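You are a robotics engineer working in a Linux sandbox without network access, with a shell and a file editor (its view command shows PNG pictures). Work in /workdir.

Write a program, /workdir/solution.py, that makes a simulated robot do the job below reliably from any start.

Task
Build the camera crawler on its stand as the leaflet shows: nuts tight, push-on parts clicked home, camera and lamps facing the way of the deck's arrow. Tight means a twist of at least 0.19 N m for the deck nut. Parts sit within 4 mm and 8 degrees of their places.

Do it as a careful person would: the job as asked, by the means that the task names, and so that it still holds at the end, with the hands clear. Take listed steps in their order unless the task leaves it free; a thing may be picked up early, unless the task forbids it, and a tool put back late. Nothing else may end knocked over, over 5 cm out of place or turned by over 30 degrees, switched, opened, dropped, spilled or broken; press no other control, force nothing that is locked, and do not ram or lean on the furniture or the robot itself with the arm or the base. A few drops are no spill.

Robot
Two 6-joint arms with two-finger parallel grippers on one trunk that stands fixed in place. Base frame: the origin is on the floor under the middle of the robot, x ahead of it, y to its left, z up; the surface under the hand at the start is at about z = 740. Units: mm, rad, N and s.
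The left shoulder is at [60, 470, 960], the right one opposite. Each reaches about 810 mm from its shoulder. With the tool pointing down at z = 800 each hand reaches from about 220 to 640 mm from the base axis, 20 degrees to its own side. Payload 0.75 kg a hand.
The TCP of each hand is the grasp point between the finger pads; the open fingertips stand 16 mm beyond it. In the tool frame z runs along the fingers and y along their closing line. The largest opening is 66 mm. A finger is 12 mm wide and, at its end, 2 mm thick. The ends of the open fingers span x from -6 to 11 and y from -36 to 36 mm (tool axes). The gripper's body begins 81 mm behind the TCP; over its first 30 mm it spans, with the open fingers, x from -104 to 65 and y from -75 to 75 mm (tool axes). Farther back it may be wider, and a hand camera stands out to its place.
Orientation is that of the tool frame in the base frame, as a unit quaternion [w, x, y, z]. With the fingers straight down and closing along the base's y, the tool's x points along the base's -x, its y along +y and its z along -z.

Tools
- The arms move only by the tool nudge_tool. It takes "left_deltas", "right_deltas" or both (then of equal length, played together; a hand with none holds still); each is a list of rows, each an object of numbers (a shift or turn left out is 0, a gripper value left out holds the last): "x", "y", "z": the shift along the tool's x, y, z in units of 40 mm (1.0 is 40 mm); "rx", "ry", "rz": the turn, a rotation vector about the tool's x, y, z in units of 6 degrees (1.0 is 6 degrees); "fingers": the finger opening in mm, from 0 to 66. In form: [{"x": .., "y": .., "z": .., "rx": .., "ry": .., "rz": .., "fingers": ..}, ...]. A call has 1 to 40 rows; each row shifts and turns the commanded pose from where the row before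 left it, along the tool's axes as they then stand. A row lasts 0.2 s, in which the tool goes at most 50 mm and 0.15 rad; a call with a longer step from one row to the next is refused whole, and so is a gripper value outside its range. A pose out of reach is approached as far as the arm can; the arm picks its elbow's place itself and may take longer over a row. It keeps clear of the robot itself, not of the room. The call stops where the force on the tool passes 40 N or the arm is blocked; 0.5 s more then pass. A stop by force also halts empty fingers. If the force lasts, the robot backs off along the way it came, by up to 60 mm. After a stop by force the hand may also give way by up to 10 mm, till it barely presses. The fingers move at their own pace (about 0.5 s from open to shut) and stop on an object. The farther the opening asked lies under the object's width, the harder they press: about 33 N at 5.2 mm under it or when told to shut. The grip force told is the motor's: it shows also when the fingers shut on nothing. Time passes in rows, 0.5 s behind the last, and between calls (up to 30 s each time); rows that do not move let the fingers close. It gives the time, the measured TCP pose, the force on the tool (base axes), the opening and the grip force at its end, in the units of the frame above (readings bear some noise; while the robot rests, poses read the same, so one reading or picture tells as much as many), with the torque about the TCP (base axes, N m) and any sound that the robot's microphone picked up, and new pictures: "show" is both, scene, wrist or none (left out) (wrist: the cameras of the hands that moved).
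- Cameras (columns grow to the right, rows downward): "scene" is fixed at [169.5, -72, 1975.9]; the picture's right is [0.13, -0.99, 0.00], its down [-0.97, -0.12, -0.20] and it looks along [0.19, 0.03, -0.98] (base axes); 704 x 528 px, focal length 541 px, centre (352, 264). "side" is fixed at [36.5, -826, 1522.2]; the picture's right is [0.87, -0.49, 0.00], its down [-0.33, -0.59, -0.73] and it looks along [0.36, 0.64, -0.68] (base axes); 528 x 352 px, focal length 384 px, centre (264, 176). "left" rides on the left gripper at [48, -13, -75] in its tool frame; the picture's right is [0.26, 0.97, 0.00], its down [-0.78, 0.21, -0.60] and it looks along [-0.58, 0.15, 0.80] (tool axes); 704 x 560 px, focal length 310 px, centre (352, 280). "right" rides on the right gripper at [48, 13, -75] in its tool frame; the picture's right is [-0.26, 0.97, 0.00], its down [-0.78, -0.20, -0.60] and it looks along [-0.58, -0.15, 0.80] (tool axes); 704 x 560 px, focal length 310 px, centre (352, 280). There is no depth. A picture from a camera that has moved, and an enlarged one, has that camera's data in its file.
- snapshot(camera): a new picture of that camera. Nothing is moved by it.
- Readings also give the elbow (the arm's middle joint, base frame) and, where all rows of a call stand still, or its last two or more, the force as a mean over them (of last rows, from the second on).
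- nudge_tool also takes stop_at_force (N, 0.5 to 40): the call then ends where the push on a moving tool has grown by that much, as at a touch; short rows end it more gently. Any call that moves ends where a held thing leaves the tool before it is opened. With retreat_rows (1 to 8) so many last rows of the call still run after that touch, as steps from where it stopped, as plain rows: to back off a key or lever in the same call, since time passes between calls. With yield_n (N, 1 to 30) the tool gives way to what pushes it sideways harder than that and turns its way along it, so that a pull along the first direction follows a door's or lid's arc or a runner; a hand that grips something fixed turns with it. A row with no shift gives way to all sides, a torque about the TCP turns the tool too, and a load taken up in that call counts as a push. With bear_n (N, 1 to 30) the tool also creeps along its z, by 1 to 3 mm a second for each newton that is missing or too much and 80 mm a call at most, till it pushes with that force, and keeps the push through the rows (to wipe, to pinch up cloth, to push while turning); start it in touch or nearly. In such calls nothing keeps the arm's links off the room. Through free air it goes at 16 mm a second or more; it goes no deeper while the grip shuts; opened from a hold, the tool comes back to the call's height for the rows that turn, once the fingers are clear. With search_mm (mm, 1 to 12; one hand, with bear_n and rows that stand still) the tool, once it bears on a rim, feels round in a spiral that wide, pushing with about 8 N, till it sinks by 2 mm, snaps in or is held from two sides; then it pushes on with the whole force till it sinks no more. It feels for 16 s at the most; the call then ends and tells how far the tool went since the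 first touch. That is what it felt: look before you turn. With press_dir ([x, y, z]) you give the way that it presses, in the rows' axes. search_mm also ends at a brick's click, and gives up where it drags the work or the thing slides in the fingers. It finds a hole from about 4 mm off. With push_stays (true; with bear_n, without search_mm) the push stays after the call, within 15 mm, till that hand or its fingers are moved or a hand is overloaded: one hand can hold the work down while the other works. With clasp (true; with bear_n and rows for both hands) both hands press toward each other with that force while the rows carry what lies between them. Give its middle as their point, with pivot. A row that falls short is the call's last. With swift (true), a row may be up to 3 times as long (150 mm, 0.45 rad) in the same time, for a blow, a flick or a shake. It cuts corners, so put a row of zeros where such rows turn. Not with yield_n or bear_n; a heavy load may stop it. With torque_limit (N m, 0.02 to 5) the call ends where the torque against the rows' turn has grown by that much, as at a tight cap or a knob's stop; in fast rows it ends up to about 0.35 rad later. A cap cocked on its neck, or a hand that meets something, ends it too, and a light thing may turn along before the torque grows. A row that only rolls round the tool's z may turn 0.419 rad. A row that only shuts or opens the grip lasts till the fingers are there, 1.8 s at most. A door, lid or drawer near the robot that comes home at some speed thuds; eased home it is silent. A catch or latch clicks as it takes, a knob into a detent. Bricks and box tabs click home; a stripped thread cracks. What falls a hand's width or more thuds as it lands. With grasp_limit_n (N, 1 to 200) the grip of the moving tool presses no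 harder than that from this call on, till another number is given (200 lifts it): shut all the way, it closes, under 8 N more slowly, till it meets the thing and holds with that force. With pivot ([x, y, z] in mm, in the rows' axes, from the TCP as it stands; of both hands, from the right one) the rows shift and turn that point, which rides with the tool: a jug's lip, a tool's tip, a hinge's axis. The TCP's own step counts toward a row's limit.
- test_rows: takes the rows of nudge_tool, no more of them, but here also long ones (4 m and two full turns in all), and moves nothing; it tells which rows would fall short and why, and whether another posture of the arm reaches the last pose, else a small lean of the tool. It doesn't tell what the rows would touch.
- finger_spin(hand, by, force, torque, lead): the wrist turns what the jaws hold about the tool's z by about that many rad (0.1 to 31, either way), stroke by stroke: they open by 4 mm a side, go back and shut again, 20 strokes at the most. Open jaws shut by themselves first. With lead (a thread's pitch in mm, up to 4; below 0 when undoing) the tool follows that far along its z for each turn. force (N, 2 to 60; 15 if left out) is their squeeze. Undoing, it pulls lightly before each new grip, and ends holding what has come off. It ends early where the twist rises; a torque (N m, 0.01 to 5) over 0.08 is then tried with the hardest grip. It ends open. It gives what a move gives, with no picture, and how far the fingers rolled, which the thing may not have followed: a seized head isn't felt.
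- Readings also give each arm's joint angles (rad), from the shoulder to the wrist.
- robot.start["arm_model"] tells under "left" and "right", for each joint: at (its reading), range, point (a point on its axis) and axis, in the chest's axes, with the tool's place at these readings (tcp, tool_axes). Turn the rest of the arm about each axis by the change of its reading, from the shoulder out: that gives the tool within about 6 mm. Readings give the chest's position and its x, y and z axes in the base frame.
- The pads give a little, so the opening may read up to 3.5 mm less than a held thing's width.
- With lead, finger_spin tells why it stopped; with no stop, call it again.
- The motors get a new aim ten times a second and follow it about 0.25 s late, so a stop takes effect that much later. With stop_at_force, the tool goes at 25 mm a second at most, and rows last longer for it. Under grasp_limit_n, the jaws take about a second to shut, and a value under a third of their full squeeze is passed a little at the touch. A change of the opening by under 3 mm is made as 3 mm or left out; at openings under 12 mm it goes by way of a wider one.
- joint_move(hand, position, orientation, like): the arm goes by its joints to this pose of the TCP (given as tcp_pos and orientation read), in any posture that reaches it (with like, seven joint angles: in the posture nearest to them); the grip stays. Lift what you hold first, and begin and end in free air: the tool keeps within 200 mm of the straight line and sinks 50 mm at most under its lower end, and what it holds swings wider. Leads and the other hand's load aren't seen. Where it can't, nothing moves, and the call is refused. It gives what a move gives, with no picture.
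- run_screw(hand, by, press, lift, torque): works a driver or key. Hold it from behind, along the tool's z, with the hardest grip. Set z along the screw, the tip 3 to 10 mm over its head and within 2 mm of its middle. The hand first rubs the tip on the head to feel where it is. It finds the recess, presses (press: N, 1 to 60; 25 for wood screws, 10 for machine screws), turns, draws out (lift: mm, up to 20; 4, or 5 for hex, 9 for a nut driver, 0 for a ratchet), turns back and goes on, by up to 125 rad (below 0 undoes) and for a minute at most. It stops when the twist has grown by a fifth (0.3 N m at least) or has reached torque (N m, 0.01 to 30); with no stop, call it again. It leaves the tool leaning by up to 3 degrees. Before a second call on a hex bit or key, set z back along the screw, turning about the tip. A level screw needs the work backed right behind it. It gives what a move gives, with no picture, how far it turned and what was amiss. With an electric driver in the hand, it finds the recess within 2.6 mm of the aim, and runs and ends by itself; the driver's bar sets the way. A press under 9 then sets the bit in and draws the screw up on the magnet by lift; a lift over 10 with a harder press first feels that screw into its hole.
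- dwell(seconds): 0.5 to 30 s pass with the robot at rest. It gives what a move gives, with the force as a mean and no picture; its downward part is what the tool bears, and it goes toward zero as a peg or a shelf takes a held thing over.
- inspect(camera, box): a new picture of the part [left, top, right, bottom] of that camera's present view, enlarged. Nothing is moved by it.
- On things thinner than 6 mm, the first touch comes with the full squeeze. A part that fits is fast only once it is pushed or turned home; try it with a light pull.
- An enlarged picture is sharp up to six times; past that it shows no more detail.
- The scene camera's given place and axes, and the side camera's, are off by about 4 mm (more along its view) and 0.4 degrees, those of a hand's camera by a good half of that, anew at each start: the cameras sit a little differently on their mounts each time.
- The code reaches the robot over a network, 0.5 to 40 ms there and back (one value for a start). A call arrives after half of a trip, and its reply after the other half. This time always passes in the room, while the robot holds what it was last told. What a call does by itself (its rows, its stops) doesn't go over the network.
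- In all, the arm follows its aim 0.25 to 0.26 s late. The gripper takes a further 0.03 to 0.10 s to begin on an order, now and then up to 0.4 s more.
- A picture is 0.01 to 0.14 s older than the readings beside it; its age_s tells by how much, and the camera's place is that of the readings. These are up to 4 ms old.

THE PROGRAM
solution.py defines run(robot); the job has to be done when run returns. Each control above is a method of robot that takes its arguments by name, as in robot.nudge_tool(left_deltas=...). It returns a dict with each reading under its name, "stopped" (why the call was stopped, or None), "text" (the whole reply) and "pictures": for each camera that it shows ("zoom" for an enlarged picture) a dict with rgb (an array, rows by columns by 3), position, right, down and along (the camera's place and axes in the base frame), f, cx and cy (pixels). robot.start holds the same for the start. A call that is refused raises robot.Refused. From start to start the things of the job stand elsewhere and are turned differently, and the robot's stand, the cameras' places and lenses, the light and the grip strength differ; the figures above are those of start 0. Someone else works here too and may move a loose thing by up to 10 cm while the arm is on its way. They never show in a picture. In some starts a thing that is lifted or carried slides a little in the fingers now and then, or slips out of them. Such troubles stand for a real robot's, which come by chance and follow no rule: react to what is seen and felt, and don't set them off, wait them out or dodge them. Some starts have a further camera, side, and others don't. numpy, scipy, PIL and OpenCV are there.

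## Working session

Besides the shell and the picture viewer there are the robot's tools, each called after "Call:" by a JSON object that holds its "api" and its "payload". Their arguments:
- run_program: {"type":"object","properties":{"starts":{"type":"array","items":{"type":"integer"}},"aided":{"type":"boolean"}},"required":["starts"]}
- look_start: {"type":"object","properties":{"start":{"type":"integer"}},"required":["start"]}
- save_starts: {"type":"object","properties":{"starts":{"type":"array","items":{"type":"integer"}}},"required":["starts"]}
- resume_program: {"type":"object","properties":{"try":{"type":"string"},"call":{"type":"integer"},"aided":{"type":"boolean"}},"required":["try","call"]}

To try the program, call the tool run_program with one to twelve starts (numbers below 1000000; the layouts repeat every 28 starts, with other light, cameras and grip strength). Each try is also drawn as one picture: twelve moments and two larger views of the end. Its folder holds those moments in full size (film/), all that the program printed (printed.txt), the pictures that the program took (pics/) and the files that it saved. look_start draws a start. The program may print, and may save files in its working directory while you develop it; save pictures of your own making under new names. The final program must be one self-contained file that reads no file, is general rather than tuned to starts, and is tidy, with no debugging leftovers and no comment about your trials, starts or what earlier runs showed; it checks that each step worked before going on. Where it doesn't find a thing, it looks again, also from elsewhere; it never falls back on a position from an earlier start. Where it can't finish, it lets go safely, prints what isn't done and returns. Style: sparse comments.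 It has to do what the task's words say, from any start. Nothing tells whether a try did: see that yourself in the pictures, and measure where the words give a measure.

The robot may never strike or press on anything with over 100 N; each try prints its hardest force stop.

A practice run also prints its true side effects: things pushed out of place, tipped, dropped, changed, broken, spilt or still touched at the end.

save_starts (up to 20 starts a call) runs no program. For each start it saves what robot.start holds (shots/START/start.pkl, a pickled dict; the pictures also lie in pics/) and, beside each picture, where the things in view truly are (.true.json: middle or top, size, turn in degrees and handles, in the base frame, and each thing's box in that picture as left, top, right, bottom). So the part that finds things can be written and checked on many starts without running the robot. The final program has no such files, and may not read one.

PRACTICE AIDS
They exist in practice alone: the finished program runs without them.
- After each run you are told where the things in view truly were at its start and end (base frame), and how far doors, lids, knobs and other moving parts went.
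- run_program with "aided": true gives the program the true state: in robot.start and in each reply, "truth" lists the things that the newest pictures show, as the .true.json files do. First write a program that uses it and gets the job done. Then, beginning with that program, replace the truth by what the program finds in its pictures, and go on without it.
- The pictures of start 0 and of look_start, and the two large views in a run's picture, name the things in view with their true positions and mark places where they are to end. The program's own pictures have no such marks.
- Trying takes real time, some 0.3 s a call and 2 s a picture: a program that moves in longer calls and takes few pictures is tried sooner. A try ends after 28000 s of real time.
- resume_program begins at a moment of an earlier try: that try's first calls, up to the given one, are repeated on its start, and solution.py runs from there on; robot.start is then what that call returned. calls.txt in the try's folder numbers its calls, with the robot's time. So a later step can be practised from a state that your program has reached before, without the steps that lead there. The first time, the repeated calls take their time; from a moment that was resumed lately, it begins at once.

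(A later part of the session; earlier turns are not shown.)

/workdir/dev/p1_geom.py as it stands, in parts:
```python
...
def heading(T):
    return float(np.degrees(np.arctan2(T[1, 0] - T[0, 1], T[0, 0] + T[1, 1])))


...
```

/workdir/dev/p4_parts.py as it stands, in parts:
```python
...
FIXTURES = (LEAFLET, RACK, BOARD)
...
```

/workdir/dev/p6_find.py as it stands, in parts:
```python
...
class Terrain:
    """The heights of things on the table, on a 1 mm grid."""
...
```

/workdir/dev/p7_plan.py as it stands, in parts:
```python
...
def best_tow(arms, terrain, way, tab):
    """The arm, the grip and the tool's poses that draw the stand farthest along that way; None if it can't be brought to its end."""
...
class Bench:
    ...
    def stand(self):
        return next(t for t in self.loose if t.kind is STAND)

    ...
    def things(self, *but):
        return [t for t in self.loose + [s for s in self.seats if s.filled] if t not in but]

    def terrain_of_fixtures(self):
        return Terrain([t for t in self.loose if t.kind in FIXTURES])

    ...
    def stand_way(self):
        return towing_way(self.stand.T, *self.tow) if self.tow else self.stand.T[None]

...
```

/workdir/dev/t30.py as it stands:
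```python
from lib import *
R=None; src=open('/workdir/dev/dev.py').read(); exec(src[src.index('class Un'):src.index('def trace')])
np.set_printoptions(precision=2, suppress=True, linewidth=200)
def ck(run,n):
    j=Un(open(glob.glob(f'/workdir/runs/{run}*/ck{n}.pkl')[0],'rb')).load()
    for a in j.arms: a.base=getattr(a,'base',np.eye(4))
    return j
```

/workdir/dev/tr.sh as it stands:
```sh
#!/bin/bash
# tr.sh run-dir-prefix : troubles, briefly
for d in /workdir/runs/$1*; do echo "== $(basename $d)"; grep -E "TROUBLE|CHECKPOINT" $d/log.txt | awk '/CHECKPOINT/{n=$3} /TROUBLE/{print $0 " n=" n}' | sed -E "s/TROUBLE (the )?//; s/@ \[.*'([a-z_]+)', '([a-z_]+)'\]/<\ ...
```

Call:
{"api": "run_program", "payload": {"starts": [1022,1023,1024,1025,1026,1027,1028], "aided": true}}

```text
start 1022: the program ran to its end; ended at 2856 s after 1605 calls; force stops 0; side effects: none; picture: runs/045_start1022/film.png
truly, at the start (base frame, mm): work stand middle [577.0, 256.0, 768.0], turned 166.0 degrees; crawler chassis middle [448.0, 617.0, 779.0], turned 165.0 degrees; drive wheel unit middle [620.0, -277.0, 768.0], turned -1.0 degrees; drive wheel unit middle [529.0, -89.0, 787.0], turned -90.0 degrees; drive wheel unit middle [512.0, 95.0, 768.0], turned -140.0 degrees; drive wheel unit middle [690.0, -201.0, 768.0], turned -179.0 degrees; battery pack middle [413.0, 487.0, 762.0], turned -87.0 degrees; crawler bumper middle [376.0, 63.0, 750.0], turned 81.0 degrees; crawler bumper middle [532.0, -324.0, 750.0], turned -14.0 degrees; crawler deck middle [557.0, 462.0, 769.0], turned 0.0 degrees; roll bar middle [517.0, -163.0, 799.0], turned 0.0 degrees; roll bar middle [517.0, -209.0, 799.0], turned 0.0 degrees; radio receiver middle [534.0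, 363.0, 752.0], turned 32.0 degrees; mast camera middle [621.0, 125.0, 760.0], turned 37.0 degrees; deck nut middle [478.0, -279.0, 752.0], turned -132.0 degrees; deck nut middle [302.0, -146.0, 752.0], turned 164.0 degrees
truly, at the end (base frame, mm): work stand middle [393.0, 284.0, 768.0], turned 132.0 degrees; crawler chassis middle [393.0, 285.0, 816.0], turned 132.0 degrees; drive wheel unit middle [310.0, 315.0, 810.0], turned -49.0 degrees; drive wheel unit middle [371.0, 370.0, 810.0], turned 132.0 degrees; drive wheel unit middle [475.0, 254.0, 810.0], turned 132.0 degrees; drive wheel unit middle [415.0, 199.0, 810.0], turned -48.0 degrees; battery pack middle [393.0, 285.0, 813.0], turned -48.0 degrees; crawler bumper middle [317.0, 368.0, 806.0], turned 132.0 degrees; crawler bumper middle [469.0, 201.0, 806.0], turned 132.0 degrees; crawler deck middle [393.0, 284.0, 841.0], turned -48.0 degrees; roll bar middle [422.0, 311.0, 883.0], turned -48.0 degrees; roll bar middle [363.0, 258.0, 883.0], turned -49.0 degrees; radio receiver middle [338.0, 346.0, 846.0], turned -48.0 degrees; mast camera middle [396.0, 281.0, 875.0], turned -48.0 degrees; deck nut middle [359.0, 322.0, 846.0], turned -129.0 degrees; deck nut middle [426.0, 247.0, 846.0], turned 122.0 degrees
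rss 537 done 19 calls 1605 real 2047 cpu 332 filled 19

start 1023: the program ran to its end; ended at 673 s after 359 calls; force stops 0; side effects: none; picture: runs/045_start1023/film.png
truly, at the start (base frame, mm): work stand middle [579.0, 46.0, 768.0], turned -24.0 degrees; crawler chassis middle [558.0, 471.0, 778.0], turned 77.0 degrees; drive wheel unit middle [564.0, -465.0, 769.0], turned 176.0 degrees; drive wheel unit middle [529.0, -289.0, 787.0], turned -90.0 degrees; drive wheel unit middle [716.0, -234.0, 768.0], turned 19.0 degrees; drive wheel unit middle [567.0, -126.0, 768.0], turned 90.0 degrees; battery pack middle [421.0, 210.0, 762.0], turned -105.0 degrees; crawler bumper middle [349.0, -380.0, 759.0], turned -47.0 degrees; crawler bumper middle [317.0, -216.0, 756.0], turned -13.0 degrees; crawler deck middle [561.0, 255.0, 769.0], turned 0.0 degrees; roll bar middle [517.0, -363.0, 799.0], turned 0.0 degrees; roll bar middle [517.0, -409.0, 799.0], turned 0.0 degrees; radio receiver middle [337.0, 5.0, 752.0], turned 55.0 degrees; mast camera middle [454.0, -133.0, 761.0], turned -91.0 degrees; deck nut middle [423.0, 63.0, 752.0], turned 100.0 degrees; deck nut middle [410.0, 7.0, 752.0], turned 148.0 degrees
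truly, at the end (base frame, mm): work stand middle [582.0, -22.0, 768.0], turned -21.0 degrees; crawler chassis middle [558.0, 471.0, 778.0], turned 77.0 degrees; drive wheel unit middle [564.0, -465.0, 769.0], turned 176.0 degrees; drive wheel unit middle [529.0, -289.0, 787.0], turned -90.0 degrees; drive wheel unit middle [716.0, -234.0, 768.0], turned 19.0 degrees; drive wheel unit middle [694.0, -523.0, 768.0], turned 91.0 degrees; battery pack middle [421.0, 210.0, 762.0], turned -105.0 degrees; crawler bumper middle [349.0, -380.0, 759.0], turned -47.0 degrees; crawler bumper middle [317.0, -216.0, 756.0], turned -13.0 degrees; crawler deck middle [561.0, 255.0, 769.0], turned 0.0 degrees; roll bar middle [517.0, -363.0, 799.0], turned 0.0 degrees; roll bar middle [517.0, -409.0, 799.0], turned 0.0 degrees; radio receiver middle [451.0, 553.0, 752.0], turned 60.0 degrees; mast camera middle [420.0, -525.0, 760.0], turned 60.0 degrees; deck nut middle [425.0, 361.0, 761.0], turned 132.0 degrees; deck nut middle [472.0, 481.0, 752.0], turned -111.0 degrees
y", line 2733, in advance
    return self.place_stand()
           ~~~~~~~~~~~~~~~~^^
  File "solution.py", line 2541, in place_stand
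    self.drag()
    ~~~~~~~~~^^
  File "solution.py", line 2455, in drag
    raise Trouble("the stand can't be got at")
<run_path>.Trouble: the stand can't be got at

rss 466 done 0 calls 359 real 817 cpu 203 filled 0

start 1024: the program ran to its end; ended at 1698 s after 973 calls; force stops 0; side effects: none; picture: runs/045_start1024/film.png
truly, at the start (base frame, mm): work stand middle [579.0, -14.0, 768.0], turned 36.0 degrees; crawler chassis middle [454.0, 434.0, 779.0], turned 174.0 degrees; drive wheel unit middle [697.0, -403.0, 768.0], turned -164.0 degrees; drive wheel unit middle [514.0, -288.0, 787.0], turned -89.0 degrees; drive wheel unit middle [636.0, -258.0, 787.0], turned 88.0 degrees; drive wheel unit middle [571.0, -487.0, 768.0], turned 10.0 degrees; battery pack middle [417.0, 277.0, 762.0], turned -87.0 degrees; crawler bumper middle [353.0, -377.0, 759.0], turned 6.0 degrees; crawler bumper middle [419.0, -438.0, 758.0], turned -25.0 degrees; crawler deck middle [564.0, 227.0, 764.0], turned -133.0 degrees; roll bar middle [504.0, -362.0, 799.0], turned 1.0 degrees; roll bar middle [505.0, -408.0, 799.0], turned 1.0 degrees; radio receiver middle [412.0, 183.0, 752.0], turned -97.0 degrees; mast camera middle [581.0, -160.0, 760.0], turned -179.0 degrees; deck nut middle [412.0, -26.0, 752.0], turned 119.0 degrees; deck nut middle [317.0, -294.0, 761.0], turned 121.0 degrees
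truly, at the end (base frame, mm): work stand middle [402.0, -68.0, 768.0], turned 6.0 degrees; crawler chassis middle [402.0, -68.0, 816.0], turned 6.0 degrees; drive wheel unit middle [476.0, -19.0, 810.0], turned -174.0 degrees; drive wheel unit middle [329.0, -117.0, 810.0], turned 6.0 degrees; drive wheel unit middle [320.0, -35.0, 810.0], turned -173.0 degrees; drive wheel unit middle [484.0, -100.0, 810.0], turned 6.0 degrees; battery pack middle [403.0, -68.0, 813.0], turned -174.0 degrees; crawler bumper middle [514.0, -56.0, 806.0], turned -174.0 degrees; crawler bumper middle [290.0, -80.0, 806.0], turned 6.0 degrees; crawler deck middle [774.0, 394.0, 751.0], turned 60.0 degrees; roll bar middle [504.0, -362.0, 799.0], turned 1.0 degrees; roll bar middle [505.0, -408.0, 799.0], turned 1.0 degrees; radio receiver middle [412.0, 183.0, 752.0], turned -97.0 degrees; mast camera middle [411.0, 574.0, 760.0], turned 90.0 degrees; deck nut middle [341.0, -193.0, 761.0], turned 150.0 degrees; deck nut middle [317.0, -294.0, 761.0], turned 121.0 degrees
^^^^^^^^^^^^^^^^^^^^^^^^^^^^^^^^^^^^^^^^^^^^
  File "solution.py", line 2385, in pinch
    self.lower(arm, tool, up, (18, 8, 0))
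    ~~~~~~~~~~^^^^^^^^^^^^^^^^^^^^^^^^^^^
  File "solution.py", line 2378, in lower
    raise Trouble("the hand met something")
<run_path>.Trouble: the hand met something

rss 473 done 8 calls 973 real 1304 cpu 258 filled 8

start 1025: the program ran to its end; ended at 2604 s after 1453 calls; force stops 1, the hardest at 42 N; side effects: none; picture: runs/045_start1025/film.png
truly, at the start (base frame, mm): work stand middle [531.0, 130.0, 768.0], turned 78.0 degrees; crawler chassis middle [387.0, 582.0, 778.0], turned 155.0 degrees; drive wheel unit middle [516.0, -32.0, 770.0], turned 65.0 degrees; drive wheel unit middle [479.0, -189.0, 787.0], turned -90.0 degrees; drive wheel unit middle [653.0, -332.0, 768.0], turned 88.0 degrees; drive wheel unit middle [305.0, -42.0, 772.0], turned 160.0 degrees; battery pack middle [370.0, 362.0, 762.0], turned -90.0 degrees; crawler bumper middle [356.0, -426.0, 750.0], turned 106.0 degrees; crawler bumper middle [333.0, -311.0, 759.0], turned -90.0 degrees; crawler deck middle [512.0, 322.0, 769.0], turned 14.0 degrees; roll bar middle [467.0, -263.0, 799.0], turned 0.0 degrees; roll bar middle [467.0, -309.0, 799.0], turned 0.0 degrees; radio receiver middle [296.0, 258.0, 752.0], turned -121.0 degrees; mast camera middle [339.0, -241.0, 769.0], turned -92.0 degrees; deck nut middle [411.0, 14.0, 752.0], turned -120.0 degrees; deck nut middle [433.0, -78.0, 761.0], turned -102.0 degrees
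truly, at the end (base frame, mm): work stand middle [336.0, 74.0, 768.0], turned 66.0 degrees; crawler chassis middle [336.0, 75.0, 816.0], turned 66.0 degrees; drive wheel unit middle [330.0, 163.0, 810.0], turned -113.0 degrees; drive wheel unit middle [267.0, 20.0, 810.0], turned -113.0 degrees; drive wheel unit middle [342.0, -13.0, 810.0], turned 66.0 degrees; drive wheel unit middle [405.0, 130.0, 810.0], turned 67.0 degrees; battery pack middle [336.0, 75.0, 813.0], turned -114.0 degrees; crawler bumper middle [381.0, 178.0, 806.0], turned 67.0 degrees; crawler bumper middle [290.0, -29.0, 806.0], turned -114.0 degrees; crawler deck middle [335.0, 74.0, 841.0], turned 66.0 degrees; roll bar middle [299.0, 90.0, 883.0], turned 67.0 degrees; roll bar middle [372.0, 58.0, 883.0], turned 66.0 degrees; radio receiver middle [302.0, -2.0, 846.0], turned -113.0 degrees; mast camera middle [337.0, 78.0, 875.0], turned 66.0 degrees; deck nut middle [356.0, 121.0, 846.0], turned -147.0 degrees; deck nut middle [316.0, 29.0, 846.0], turned 151.0 degrees
rss 650 done 19 calls 1453 real 1878 cpu 326 filled 19

start 1026: the program ran to its end; ended at 2054 s after 1098 calls; force stops 0; side effects: crawler drive is still touched; picture: runs/045_start1026/film.png
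truly, at the start (base frame, mm): work stand middle [488.0, 196.0, 768.0], turned -149.0 degrees; crawler chassis middle [438.0, 648.0, 779.0], turned 42.0 degrees; drive wheel unit middle [479.0, -51.0, 787.0], turned -90.0 degrees; drive wheel unit middle [479.0, -139.0, 787.0], turned -90.0 degrees; drive wheel unit middle [653.0, -298.0, 768.0], turned 164.0 degrees; drive wheel unit middle [569.0, -139.0, 787.0], turned -90.0 degrees; battery pack middle [369.0, 439.0, 762.0], turned -88.0 degrees; crawler bumper middle [566.0, -391.0, 750.0], turned -74.0 degrees; crawler bumper middle [306.0, -126.0, 759.0], turned -60.0 degrees; crawler deck middle [506.0, 443.0, 769.0], turned 2.0 degrees; roll bar middle [467.0, -213.0, 799.0], turned 0.0 degrees; roll bar middle [467.0, -259.0, 799.0], turned 0.0 degrees; radio receiver middle [349.0, 282.0, 752.0], turned -104.0 degrees; mast camera middle [588.0, 23.0, 763.0], turned 68.0 degrees; deck nut middle [468.0, 54.0, 752.0], turned 104.0 degrees; deck nut middle [263.0, -202.0, 752.0], turned 31.0 degrees
truly, at the end (base frame, mm): work stand middle [380.0, 124.0, 768.0], turned -76.0 degrees; crawler chassis middle [279.0, 137.0, 795.0], turned -71.0 degrees; drive wheel unit middle [222.0, 195.0, 763.0], turned -70.0 degrees; drive wheel unit middle [273.0, 50.0, 787.0], turned -71.0 degrees; drive wheel unit middle [290.0, 225.0, 793.0], turned 109.0 degrees; drive wheel unit middle [342.0, 80.0, 817.0], turned 109.0 degrees; battery pack middle [280.0, 137.0, 792.0], turned -71.0 degrees; crawler bumper middle [320.0, 32.0, 803.0], turned -71.0 degrees; crawler bumper middle [246.0, 243.0, 767.0], turned 109.0 degrees; crawler deck middle [268.0, 138.0, 816.0], turned 109.0 degrees; roll bar middle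 [467.0, -213.0, 799.0], turned 0.0 degrees; roll bar middle [467.0, -259.0, 799.0], turned 0.0 degrees; radio receiver middle [349.0, 282.0, 752.0], turned -104.0 degrees; mast camera middle [529.0, 181.0, 760.0], turned 180.0 degrees; deck nut middle [250.0, 184.0, 814.0], turned 50.0 degrees; deck nut middle [263.0, -202.0, 752.0], turned 31.0 degrees
ance
    self.finish(waiting[0])
    ~~~~~~~~~~~^^^^^^^^^^^^
  File "solution.py", line 2693, in finish
    off = self.look_at_seat(seat, sights)
  File "solution.py", line 2325, in look_at_seat
    raise Trouble("the crawler is not where it was")
<run_path>.Trouble: the crawler is not where it was

rss 661 done 7 calls 1098 real 1808 cpu 448 filled 8

start 1027: the program ran to its end; ended at 2537 s after 1436 calls; force stops 0; side effects: none; picture: runs/045_start1027/film.png
truly, at the start (base frame, mm): work stand middle [502.0, 31.0, 768.0], turned 72.0 degrees; crawler chassis middle [444.0, 555.0, 779.0], turned -145.0 degrees; drive wheel unit middle [504.0, -149.0, 787.0], turned -90.0 degrees; drive wheel unit middle [503.0, -237.0, 787.0], turned -90.0 degrees; drive wheel unit middle [594.0, -149.0, 787.0], turned -90.0 degrees; drive wheel unit middle [630.0, -283.0, 775.0], turned 86.0 degrees; battery pack middle [442.0, 360.0, 762.0], turned -89.0 degrees; crawler bumper middle [627.0, -498.0, 750.0], turned 83.0 degrees; crawler bumper middle [333.0, -205.0, 759.0], turned 40.0 degrees; crawler deck middle [541.0, 300.0, 764.0], turned 81.0 degrees; roll bar middle [491.0, -311.0, 799.0], turned 0.0 degrees; roll bar middle [491.0, -357.0, 799.0], turned 0.0 degrees; radio receiver middle [360.0, 318.0, 761.0], turned -173.0 degrees; mast camera middle [619.0, -411.0, 763.0], turned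 -113.0 degrees; deck nut middle [363.0, -448.0, 752.0], turned -8.0 degrees; deck nut middle [326.0, -40.0, 752.0], turned -126.0 degrees
truly, at the end (base frame, mm): work stand middle [385.0, 75.0, 768.0], turned 107.0 degrees; crawler chassis middle [385.0, 75.0, 816.0], turned 107.0 degrees; drive wheel unit middle [369.0, -12.0, 810.0], turned -73.0 degrees; drive wheel unit middle [447.0, 13.0, 810.0], turned 107.0 degrees; drive wheel unit middle [323.0, 137.0, 810.0], turned -73.0 degrees; drive wheel unit middle [401.0, 161.0, 810.0], turned 107.0 degrees; battery pack middle [385.0, 74.0, 813.0], turned -73.0 degrees; crawler bumper middle [418.0, -33.0, 806.0], turned 107.0 degrees; crawler bumper middle [352.0, 183.0, 806.0], turned -73.0 degrees; crawler deck middle [386.0, 74.0, 841.0], turned 107.0 degrees; roll bar middle [424.0, 86.0, 883.0], turned 107.0 degrees; roll bar middle [347.0, 63.0, 883.0], turned 107.0 degrees; radio receiver middle [410.0, -5.0, 846.0], turned -74.0 degrees; mast camera middle [384.0, 78.0, 875.0], turned 108.0 degrees; deck nut middle [399.0, 27.0, 846.0], turned -75.0 degrees; deck nut middle [370.0, 122.0, 846.0], turned -145.0 degrees
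rss 460 done 19 calls 1436 real 1822 cpu 295 filled 19

start 1028: the program ran to its end; ended at 2893 s after 1632 calls; force stops 0; side effects: none; picture: runs/045_start1028/film.png
truly, at the start (base frame, mm): work stand middle [511.0, -26.0, 768.0], turned 179.0 degrees; crawler chassis middle [441.0, 458.0, 779.0], turned 77.0 degrees; drive wheel unit middle [505.0, -125.0, 771.0], turned 12.0 degrees; drive wheel unit middle [529.0, -289.0, 787.0], turned -90.0 degrees; drive wheel unit middle [619.0, -201.0, 787.0], turned -90.0 degrees; drive wheel unit middle [634.0, -318.0, 787.0], turned 45.0 degrees; battery pack middle [408.0, 257.0, 762.0], turned -93.0 degrees; crawler bumper middle [383.0, -359.0, 759.0], turned -90.0 degrees; crawler bumper middle [458.0, -501.0, 750.0], turned -128.0 degrees; crawler deck middle [545.0, 250.0, 769.0], turned -3.0 degrees; roll bar middle [517.0, -363.0, 799.0], turned 0.0 degrees; roll bar middle [517.0, -409.0, 799.0], turned 0.0 degrees; radio receiver middle [321.0, 289.0, 761.0], turned 21.0 degrees; mast camera middle [673.0, -447.0, 760.0], turned 5.0 degrees; deck nut middle [299.0, -404.0, 752.0], turned 10.0 degrees; deck nut middle [351.0, -80.0, 752.0], turned -53.0 degrees
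truly, at the end (base frame, mm): work stand middle [416.0, -62.0, 768.0], turned 153.0 degrees; crawler chassis middle [415.0, -62.0, 816.0], turned -27.0 degrees; drive wheel unit middle [327.0, -63.0, 810.0], turned -27.0 degrees; drive wheel unit middle [365.0, 10.0, 810.0], turned 153.0 degrees; drive wheel unit middle [465.0, -134.0, 810.0], turned -27.0 degrees; drive wheel unit middle [503.0, -61.0, 810.0], turned 152.0 degrees; battery pack middle [415.0, -63.0, 813.0], turned 153.0 degrees; crawler bumper middle [315.0, -10.0, 806.0], turned -27.0 degrees; crawler bumper middle [516.0, -114.0, 806.0], turned 153.0 degrees; crawler deck middle [414.0, -62.0, 841.0], turned -28.0 degrees; roll bar middle [396.0, -97.0, 883.0], turned -27.0 degrees; roll bar middle [433.0, -26.0, 883.0], turned 152.0 degrees; radio receiver middle [341.0, -23.0, 846.0], turned -27.0 degrees; mast camera middle [418.0, -64.0, 875.0], turned -27.0 degrees; deck nut middle [370.0, -39.0, 846.0], turned -16.0 degrees; deck nut middle [459.0, -85.0, 846.0], turned -93.0 degrees
rss 466 done 19 calls 1632 real 2095 cpu 318 filled 19
```

```bash
cd /workdir/dev; ./tr.sh 045 | cut -c1-200
```

```text
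== 045_start1022
[537] bumper is held the wrong way round <aim_at.check_hold>  n=6;[1299] antenna has swung in the fingers <insert.aim_at>  n=15;
== 045_start1023
[150] hand met something <pinch.lower>  n=0;[284] stand can't be got at <place_stand.drag>  n=0;[299] stand can't be got at <place_stand.drag>  n=0;[309] stand can't be got at <place_stand.drag>  n=0;
== 045_start1024
[716] hand met something <pinch.lower>  n=8;[740] hand met something <pinch.lower>  n=8;[765] hand met something <pinch.lower>  n=8;[818] hand met something <pinch.lower>  n=8;[841] hand met something
== 045_start1025
[161] left arm was stopped: the force on the tool passed its limit at 42 N (the readings are from after the st;[272] hand met something <pinch.lower>  n=0;[296] hand met something <pinch.lower>  n=0;[
== 045_start1026
[399] wheel unit is not home <advance.finish>  n=3;[891] left arm was stopped: the arm was blocked (hand on something outside) <follow.send>  n=10;[913] deck nut is not home <advance.finish>  n=10;[95
== 045_start1027
[1304] roll bar does not go on <fit_next.insert>  n=17;
== 045_start1028
[733] deck nut has swung in the fingers <insert.aim_at>  n=10;[896] receiver is not where it was <take.approach>  n=11;[1271] lamp does not go on <fit_next.insert>  n=14;[1524] roll bar is not home <a
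```

View /workdir/runs/045_start1023/film.png

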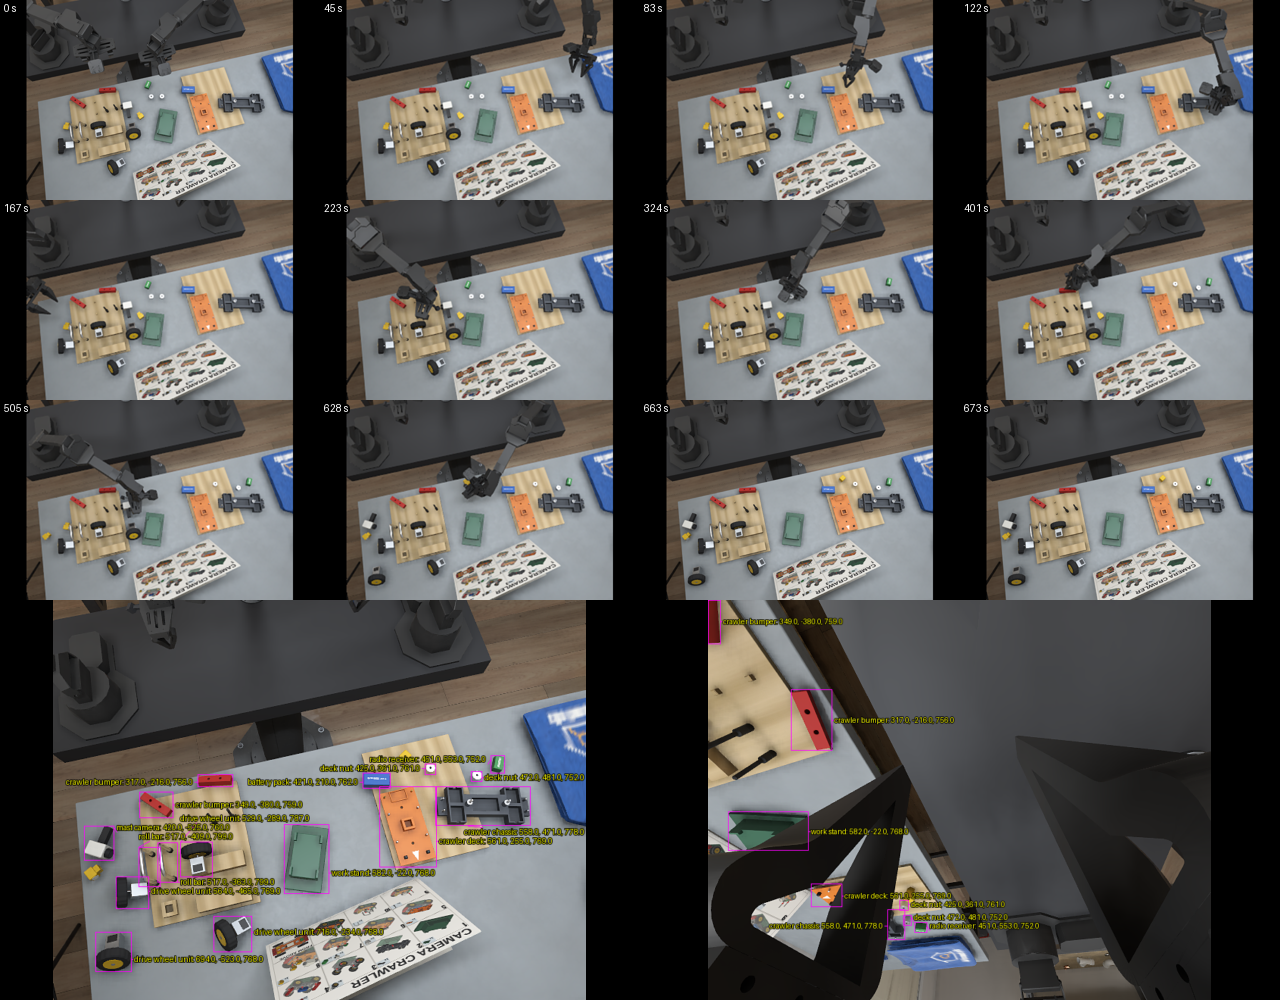

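```bash
cd /workdir/dev; grep -v "fit stays\|fit calib\|fit held\|pinch\|fit look [^s]" ../runs/045_start1023/log.txt | cut -c1-260 | head -50; grep "calib stand" ../runs/045_start1023/log.txt | cut -c1-120
```

```text
[12] survey [('leaf', [810.0, 47.0, 872.0]), ('part', [499.0, -300.0, 755.0]), ('boar', [500.0, 316.0, 749.0]), ('stan', [581.0, 41.0, 768.0]), ('deck', [562.0, 250.0, 768.0]), ('chas', [559.0, 465.0, 778.0]), ('batt', [423.0, 204.0, 763.0]), ('rece', [340.0, 
[40] fingers left 0.84 [-0.15 -0.3   2.67  0.    0.   -0.  ]
[40] calibrate [ 1.    1.37  0.61  1.2   0.68  0.92 10.48  2.32  0.24  1.06  2.21] [[   17.03   -13.84     2.38   -49.81   -45.86   -49.86]
 [   46.04    28.78     0.87     0.89     0.86    -1.03]
 [-3913.06 -1502.42  -336.24     0.67    11.33     0.02]
 [    0.       0.      -0.      -0.       0.      -0.  ]
 [   -0.       0.       0.      -0.      -0.      -0.  ]
 [    0.      -0.       0.       0.       0.      -0.  ]
 [  579.13   991.57 -4368.84    -0.84     2.95     5.06]]
[40] calibrate [ 0.96  1.75  0.69  0.76  0.77  0.75 10.7   1.77  0.62  1.95  3.48  1.41  0.5   1.22  1.18  0.48] [[   13.72   -10.81    -0.32   -46.47   -48.76   -57.62]
 [  107.92   109.08   -33.38     1.46    -1.36    -1.09]
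 [-4242.58  -424.41   491.68     4.07     8.94     0.01]
 [   -0.       0.       0.      -0.       0.       0.  ]
 [   -0.      -0.       0.      -0.      -0.       0.  ]
 [    0.       0.       0.      -0.       0.       0.  ]
 [  695.6   1936.03 -4688.15    -0.29     3.28     4.54]]
[40] calibrate [ 1.14  1.45  0.7   0.67  0.64  0.7  11.4   1.32  0.6   1.08  4.35  1.59  0.92  1.66  0.72  0.66  0.57  0.63  2.37  2.29  2.13  1.81  1.    1.81  0.5   1.01  1.32  1.97  0.89  0.62] [[   12.79    -1.39    -3.71   -47.18   -50.37   -57.84]
 [ -241.64  -231.33   -48.87    -0.38    -0.89    -1.09]
 [-5026.9      4.37   426.62    -0.76     3.61     0.01]
 [   -0.      -0.      -0.      -0.       0.      -0.  ]
 [    0.       0.       0.      -0.       0.      -0.  ]
 [    0.       0.       0.      -0.      -0.       0.  ]
 [  771.76  2335.83 -4651.25    -0.37     2.65     4.79]]
[72] fingers right 0.81 [ 0.54  1.09 -2.59 -0.   -0.   -0.  ]
[72] calibrate [ 1.11  1.41  0.9   0.75  0.6   0.68 11.37  1.32  0.54  1.    4.31  1.36  0.93  1.51  0.81  0.64  1.06  0.76  2.41  2.33  2.15  1.88  1.17  1.92  0.52  0.85  1.19  1.94  0.82  0.41  4.08  1.37  6.96 32.17] [[   10.16    -1.57    -3.81   -47.3   
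 [  -85.89   -93.95   -58.37    -0.21     0.14    -1.08]
 [-4937.24  2483.35   574.98    -0.46     4.18     0.01]
 [   -2.29    12.62   -39.8     22.17    22.42    35.43]
 [  -23.07   -35.98   -21.87     4.09    -1.87     0.85]
 [ 1074.15 -4003.42   429.87    -5.27     4.87    -0.  ]
 [  973.1   1745.7  -4087.06     0.39     3.57     7.58]]
[72] calibrate [ 1.25  1.49  0.9   0.66  0.58  0.64 11.29  1.33  0.56  0.96  4.3   1.28  0.95  1.59  0.76  0.64  0.91  0.82  2.16  2.45  2.2   2.09  1.11  2.04  0.59  0.91  1.26  1.95  0.82  0.44  3.69  2.02  6.33 35.27  6.01  2.  ] [[   10.86    -1.63    -3.9
 [  -29.96   -17.04   -47.64    -0.36     0.09    -1.07]
 [-5740.86  1844.32   496.28    -0.44     4.32     0.01]
 [  -15.74    -3.75   -16.46    42.07    20.28     1.1 ]
 [   45.78  -271.25   -96.19    -1.78     1.19     0.03]
 [ 1810.23 -2238.72   525.99     1.06    13.25    -0.02]
 [  742.69  1526.29 -4101.02     0.5      3.29     6.96]]
[72] calibrate [ 1.29  1.41  0.93  0.78  0.53  0.66 11.35  1.39  0.48  1.03  4.31  1.09  0.98  1.4   0.74  0.72  1.17  0.87  2.34  2.32  2.15  2.    1.18  1.81  0.66  0.72  1.31  1.83  0.81  0.32  3.69  2.32  4.09 38.95  9.25  1.85
  0.64  0.73  0.84  0.91  2.34  0.97  1.1   0.7   0.64  1.05  1.42] [[   10.47    -1.06    -3.93   -47.22   -50.31   -54.56]
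 [  -42.71   -16.79   -31.21     0.07     0.25    -1.07]
 [-6083.41  1826.3    642.54    -0.73     4.13     0.01]
 [  -18.98    -1.07    -5.9     47.79    13.3     -7.21]
 [ -239.78   -12.63    -1.01    -3.19    -0.01    -0.22]
 [ 2359.86 -2127.79   473.19     4.14     5.26    -0.02]
 [  601.81  1331.13 -3908.08     0.77     3.19     7.41]]
[72] calibrate [1.34 1.39 0.81 0.81 0.55 0.68 0.49 1.39 0.37 0.51 0.96 0.28 1.07 0.65 1.48 0.61 0.62 0.66 0.78 2.42 2.21 2.06 1.46 1.06 1.47 0.43 0.74 1.21 0.69 0.88 0.24 3.54 0.69 1.51 2.95 1.83 1.64 0.7  0.63 0.61 0.95 2.16 1.36
 0.67 0.58 0.53 0.75 0.88] [[    9.39     0.75    -3.81   -46.86   -50.69   -55.02]
 [  -16.76   -57.72   -24.83     0.12     0.15    -1.07]
 [-6268.24  2176.63   655.22    -1.52     2.32     0.01]
[12] fit calib stand 0.45 445 [-0.3  0.  -3.  -0.2 -0.3  0. ] at [581.   41.2 737. ] 
[40] fit calib stand 0.45 402 [ 0.9 22.4 -7.1  4.7 -0.3 -4.6] at [582.2  63.5 732.9] 
[40] fit calib stand 0.21 426 [-7.1  4.  -6.1 -0.5 -4.5 -2. ] at [574.2  45.1 733.9] 
[40] fit calib stand 0.49 227 [-34.8 -17.7  -4.3   0.5  -1.7  -7.1] at [546.6  23.4 735.7] 
[40] fit calib stand 0.46 330 [ 3.   1.7  0.2  0.  -0.3  0.7] at [588.5  45.5 740.1] 
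[40] fit calib stand 0.42 402 [ 0.5 -0.3 -0.5 -0.   0.1  0. ] at [586.5  43.6 739.4] 
[40] fit calib stand 0.04 392 [10.7  4.5 12.7  3.5 -0.3 -2.1] at [596.7  48.5 752.6] 
[40] fit calib stand 0.10 143 [-4.5 -1.5 -6.3 -0.2 -1.  -0. ] at [581.5  42.4 733.5] 
[40] fit calib stand 0.06 416 [-5.3  5.9 -2.4  4.3 -0.7 -1.5] at [580.6  49.8 737.5] 
[72] fit calib stand 0.08 425 [24.5  3.  12.9  6.9 -4.9  3. ] at [610.5  45.7 752.7] 
[72] fit calib stand 0.39 274 [-24.4 -37.7 -30.4  -1.6   0.5   6.2] at [561.6   5.  709.5] 
[72] fit calib stand 0.10 370 [10.3  9.7 14.1  1.6 -2.   1.8] at [595.3  53.3 753.8] 
[72] fit calib stand 0.05 213 [ 8.9  3.4  5.8 -0.8  3.7 -1. ] at [593.9  47.  745.5] 
[72] fit calib stand 0.05 396 [ 3.5  0.3  0.1 -0.6 -0.7  1.2] at [588.1  43.6 739.8] 
[72] fit calib stand 0.13 416 [  7.6 -11.    1.3  -3.   -0.1   0.8] at [592.2  32.3 740.9] 
[72] fit calib stand 0.05 396 [ 9.6  9.6  1.4  2.3  1.4 -1.7] at [594.2  52.9 741.1] 
[72] fit calib stand 0.11 375 [13.2  8.8  1.8  3.5 -0.9 -1. ] at [597.8  52.1 741.5] 
[72] fit calib stand 0.45 403 [ 0.2 -0.4  0.   0.  -0.1 -0.2] at [584.2  42.7 739.7] 
[72] fit calib stand 0.51 434 [ 2.2 -6.8 -2.2 -0.3 -0.2  0.5] at [586.2  36.3 737.5] 
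[72] fit calib stand 0.47 226 [-0.3  0.   0.2 -0.6  0.1  0.1] at [583.8  43.1 739.9] 
[72] fit calib stand 0.46 330 [ 0.   0.1  0.2 -0.1 -0.3  0. ] at [584.1  43.2 739.8] 
[72] fit calib stand 0.42 401 [-0.6  0.1 -0.4 -0.2  0.1 -0.1] at [583.5  43.2 739.3] 
[72] fit calib stand 0.03 407 [ 1.1  1.3  3.5  0.9  0.7 -0.2] at [585.2  44.4 743.2] 
[72] fit calib stand 0.12 153 [-5.2 -1.5 -4.2  0.6 -1.2  0.2] at [578.9  41.6 735.5] 
[72] fit calib stand 0.07 420 [-2.8 -5.2 -4.5  0.6  1.5  0.6] at [581.3  37.9 735.1] 
[72] fit calib stand 0.03 382 [ 2.7  1.4  1.9  0.3 -2.7  0.1] at [586.8  44.5 741.6] 
[72] fit calib stand 0.18 343 [ -2.7   9.8 -10.5  -2.2   3.    0.4] at [581.3  52.9 729.2] 
[72] fit calib stand 0.08 355 [ 3.6 -0.6  5.  -0.8  0.4 -0.7] at [587.6  42.5 744.7] 
[72] fit calib stand 0.04 197 [ 3.7  7.1  7.1  1.3 -1.8  0.3] at [587.8  50.2 746.8] 
[72] fit calib stand 0.05 403 [ 4.4  0.  -2.  -1.   0.3  0.8] at [588.5  43.1 737.7] 
[72] fit calib stand 0.12 405 [ 2.9 -0.4  1.6 -1.9  1.4  0.5] at [587.   42.6 741.3] 
[72] fit calib stand 0.03 402 [ 1.6  1.9  1.  -0.3  0.6 -0.4] at [585.6  45.  740.7] 
[72] fit calib stand 0.11 364 [ -3.1 -21.7  16.7   0.5  -0.    0.4] at [581.   21.4 756.3] 
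```

```bash
cd /workdir/dev; grep "^\[" ../runs/045_start1023/log.txt | grep -v "fit stays [^s]\|fit calib\|fit held\|pinch [0-9]\|calibrate\|CHECKP\|survey" | cut -c1-160 | head -70; sed -n '/^def sighting/,$p' p5_arm.py
```

```text
[40] fingers left 0.84 [-0.15 -0.3   2.67  0.    0.   -0.  ]
[72] fingers right 0.81 [ 0.54  1.09 -2.59 -0.   -0.   -0.  ]
[72] station [407.81  53.15] -168.31 112.02 98.26
[72] say snags [np.int64(0)]
[75] fit look receiver 0.73 108 [-0.3 -0.5  0.4 -0.  -0.1 -0. ] at [340.4   2.5 752.4] [ 0.6 -0.3  0.   0. ]
[96] fit look deck nut 0.81 83 [-0.2 -0.3 -0.2 -0.1 -0.1 -2. ] at [413.8   5.3 739.9] 
[118] fit look deck nut 0.85 78 [-0.3 -0.7 -0.1 -0.1  0.  -1.6] at [426.4  60.8 739.9] 
[142] fit look bumper 0.71 70 [-3.4 -0.8 -4.6 -2.3 -1.1  0.4] at [ 322.4 -217.4  747.7] [0.6 0. ]
[144] fit look bumper 0.77 149 [ 0.7 -0.4 -0.7  0.3  0.4  0.1] at [ 323.1 -217.8  747. ] [1.6 0. ]
[149]   lower 18 [ 0.1 -1.3  7.  -0.4 -0.2  0. ] [-6.8 14.4  2.9]
[150]   lower 18 [ 0.2 -2.5  9.  -0.7 -0.2 -0.2] [-0.8  1.   1.4]
[150] TROUBLE the hand met something @ ['advance', 'place_stand', 'lay_out', 'put_aside', 'take', 'pinch', 'lower'] 
[165] fit stays stand 0.04 445 [ 0.8  2.6 -0.1 -1.   0.3  1.2] at [584.2  45.6 739.6] 
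[165] station [370.99  13.  ] 91.81 90.24 89.88
[165] say snags [np.int64(0)]
[167] fit look lamp 0.73 102 [-0.2 -0.4 -0.1 -0.1 -0.   0.1] at [482.9 -82.7 751.6] [ 0.  -1.3 -0.3 -0.3]
[169] fit look lamp 0.48 103 [ 0.3  0.7 -0.1  0.   0.1  0.5] at [483.2 -82.  751.5] [ 0.  -4.3 -0.4 -1.9]
[171] fit look lamp 0.71 108 [-0.2 -0.6  0.1  0.  -0.  -0.5] at [483.  -82.7 751.7] [ 0.  -5.9 -0.8 -2.2]
[192] fit look mast camera 0.85 154 [-0.6 -0.4 -4.8  2.8  3.8 -0.6] at [ 498.7 -132.6  760. ] 
[194] fit look mast camera 0.84 155 [-0.2 -0.3  0.2  0.   0.1 -0. ] at [ 498.5 -132.9  760.1] 
[215] fit look wheel unit 0.51 255 [-0.1 -0.1 -0.4  0.   0.7  0.1] at [ 555.8 -128.4  760.5] [0.6 0.  0.  0. ]
[241] fit look lamp 0.68 83 [ 0.3  1.6 -0.1 -0.1  0.   0.7] at [ 448.2 -450.1  751.6] [ 0.5 -1.1  0.  -0.1]
[264] fit look lamp 0.68 87 [ 0.3 -3.5  0.   0.1 -0.1  0.6] at [319.  -12.9 751.7] [ 0.5 -5.1 -3.5 -1.2]
[284] TROUBLE the stand can't be got at @ ['advance', 'place_stand', 'drag'] 
[299] fit stays stand 0.40 485 [ 0.3 -0.1  0.8 -0.2 -0.3  0. ] at [585.9 -24.5 740.8] 
[299] TROUBLE the stand can't be got at @ ['advance', 'place_stand', 'drag'] 
[309] fit stays stand 0.40 485 [ 0.3 -0.1  0.7 -0.2 -0.3  0. ] at [585.9 -24.5 740.7] 
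[309] TROUBLE the stand can't be got at @ ['advance', 'place_stand', 'drag'] 
[319] fit stays stand 0.40 485 [ 0.3 -0.1  0.8 -0.2 -0.3  0. ] at [585.9 -24.5 740.8] 
[319] TROUBLE the stand can't be got at @ ['advance', 'place_stand', 'drag'] 
[329] fit stays stand 0.40 485 [ 0.3 -0.1  0.7 -0.2 -0.3  0. ] at [585.9 -24.5 740.7] 
[329] TROUBLE the stand can't be got at @ ['advance', 'place_stand', 'drag'] 
[339] fit stays stand 0.40 485 [ 0.3 -0.1  0.8 -0.2 -0.3  0. ] at [585.9 -24.5 740.8] 
[339] TROUBLE the stand can't be got at @ ['advance', 'place_stand', 'drag'] 
[349] fit stays stand 0.40 485 [ 0.3 -0.1  0.8 -0.2 -0.3  0. ] at [585.9 -24.5 740.8] 
[349] TROUBLE the stand can't be got at @ ['advance', 'place_stand', 'drag'] 
[359] fit stays stand 0.40 485 [ 0.3 -0.1  0.8 -0.2 -0.3  0. ] at [585.9 -24.5 740.8] 
[359] TROUBLE the stand can't be got at @ ['advance', 'place_stand', 'drag'] 
[359] Traceback (most recent call last):
def sighting(arm, view, thing, found, prior):
    """What a fit tells of the thing's pose before the camera, apart from the prior and with the slop of the arm."""
    back = np.kron(np.eye(2), view.T[:3, :3].T)
    doubt = np.linalg.inv(found.info - 0.9 * prior) + np.linalg.inv(spread(*((0.5, 0.15) if arm else (1.0, 0.5))))
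    return Sighting(arm, view, thing, inv(view.T) @ found.T, np.linalg.cholesky(np.linalg.inv(back @ doubt @ back.T)).T)


def calibrate(arms, sightings, flat):
    """Solve for each arm's joint offsets, camera mount and base, the scene camera's error and the poses of the things seen."""
    things = list(dict.fromkeys(s.thing for s in sightings))
    sizes = np.array([[0.03] * 6, [0.3] * 3 + [0.3 * DEG] * 3, [5, 5, 1.2, 0.007, 0.007, 0.001]] * 2 + [[4, 4, 7, 0.007, 0.007, 0.007]] +
                     [[20, 20, 0.2, 0.001, 0.001, 0.2] if t in flat else [20, 20, 10, 0.2, 0.2, 0.2] for t in things])
    pivots = {arm: frame(shoulder(arm.side)) for arm in arms}

    def unpack(x):
        x = x.reshape(-1, 6) * sizes
        models = {arm: (offsets, moved(shift(z=10), mount) @ shift(z=-10) @ arm.mount, moved(pivots[arm], base) @ inv(pivots[arm]))
                  for arm, (offsets, mount, base) in zip(arms, np.split(x[:6], 2))}
        return models, moved(np.eye(4), x[6]), {t: moved(t.T, step) for t, step in zip(things, x[7:])}

    def misses(x):
        models, scene, poses = unpack(x)
        eyes = {}
        for s in sightings:
            if s.view not in eyes:
                offsets, mount, base = models.get(s.arm, [None] * 3)
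                eyes[s.view] = inv(base @ forward(s.arm.side, s.view.joints + offsets) @ mount if s.arm else s.view.T @ scene)
        now = np.array([eyes[s.view] @ poses[s.thing] for s in sightings])
        turns = Rotation.from_matrix(now[:, :3, :3] @ seen[:, :3, :3].transpose(0, 2, 1)).as_rotvec()
        return np.r_[np.einsum("nij,nj->ni", infos, np.c_[(now - seen)[:, :3, 3], turns]).ravel(), x]

    seen, infos = np.array([s.seen for s in sightings]), np.array([s.info for s in sightings])
    result = least_squares(misses, np.zeros(sizes.size), loss="soft_l1", f_scale=1.5, max_nfev=25, ftol=1e-4)
    models, scene, poses = unpack(result.x)
    trace("calibrate", np.abs(result.fun[:6 * len(sightings)]).reshape(-1, 6).max(1), (result.x.reshape(-1, 6) * sizes)[:7] * 1e3)  #D
    for arm in arms:
        arm.offsets, arm.mount, arm.base = models[arm]
    for thing in things:
        thing.T = poses[thing]
    return scene
```

```bash
cd /workdir/dev; ls ../runs/045_start1023/*.pkl | xargs -n1 basename | tr '\n' ' '; cat > t65.py <<'EOF'
from t30 import *
import sys
ns=sorted(int(p.split('ck')[-1][:-4]) for p in glob.glob('/workdir/runs/045_start1023/ck*.pkl'))
for n in (165,ns[-1]):
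    b=ck('045_start1023',n); print(n,b.stand.T[:3,3],heading(b.stand.T),b.tow,b.station.T[:3,3])
    way=b.stand_way(); tab=b.tow[0]
    for name,ter in (('fix',b.terrain_of_fixtures()),('all',Terrain(b.things(b.stand)))):
        leg=best_tow(b.arms,ter,way,tab); print(name,len(way),leg and (leg[0].side,leg[1],len(leg[2])))
    for t in b.parts:
        ter=Terrain([x for x in b.loose if x.kind in FIXTURES]+[t])
        if best_tow(b.arms,ter,way,tab) is None: print('blocks',t.kind.name,t.middle)
EOF
python t65.py 2>&1 | tail -20
```

```text
ck116.pkl ck140.pkl ck165.pkl ck190.pkl ck213.pkl ck239.pkl ck261.pkl ck284.pkl ck72.pkl ck94.pkl fits.pkl 165 [585.61 -24.42 740.  ] 159.27739498044735 (array([-44. ,  32.4,  54.4]), array([340., -32.])) [370.99  13.   740.  ]
fix 15 ('right', np.int64(54), 4)
all 15 None
blocks wheel unit [ 570.33 -128.42  767.77]
blocks antenna [ 436.16 -189.03  792.65]
284 [585.61 -24.42 740.  ] 159.27739498044735 (array([-44. ,  32.4,  54.4]), array([340., -32.])) [370.99  13.   740.  ]
fix 15 ('right', np.int64(54), 4)
all 15 None
blocks antenna [ 436.16 -189.03  792.65]
```

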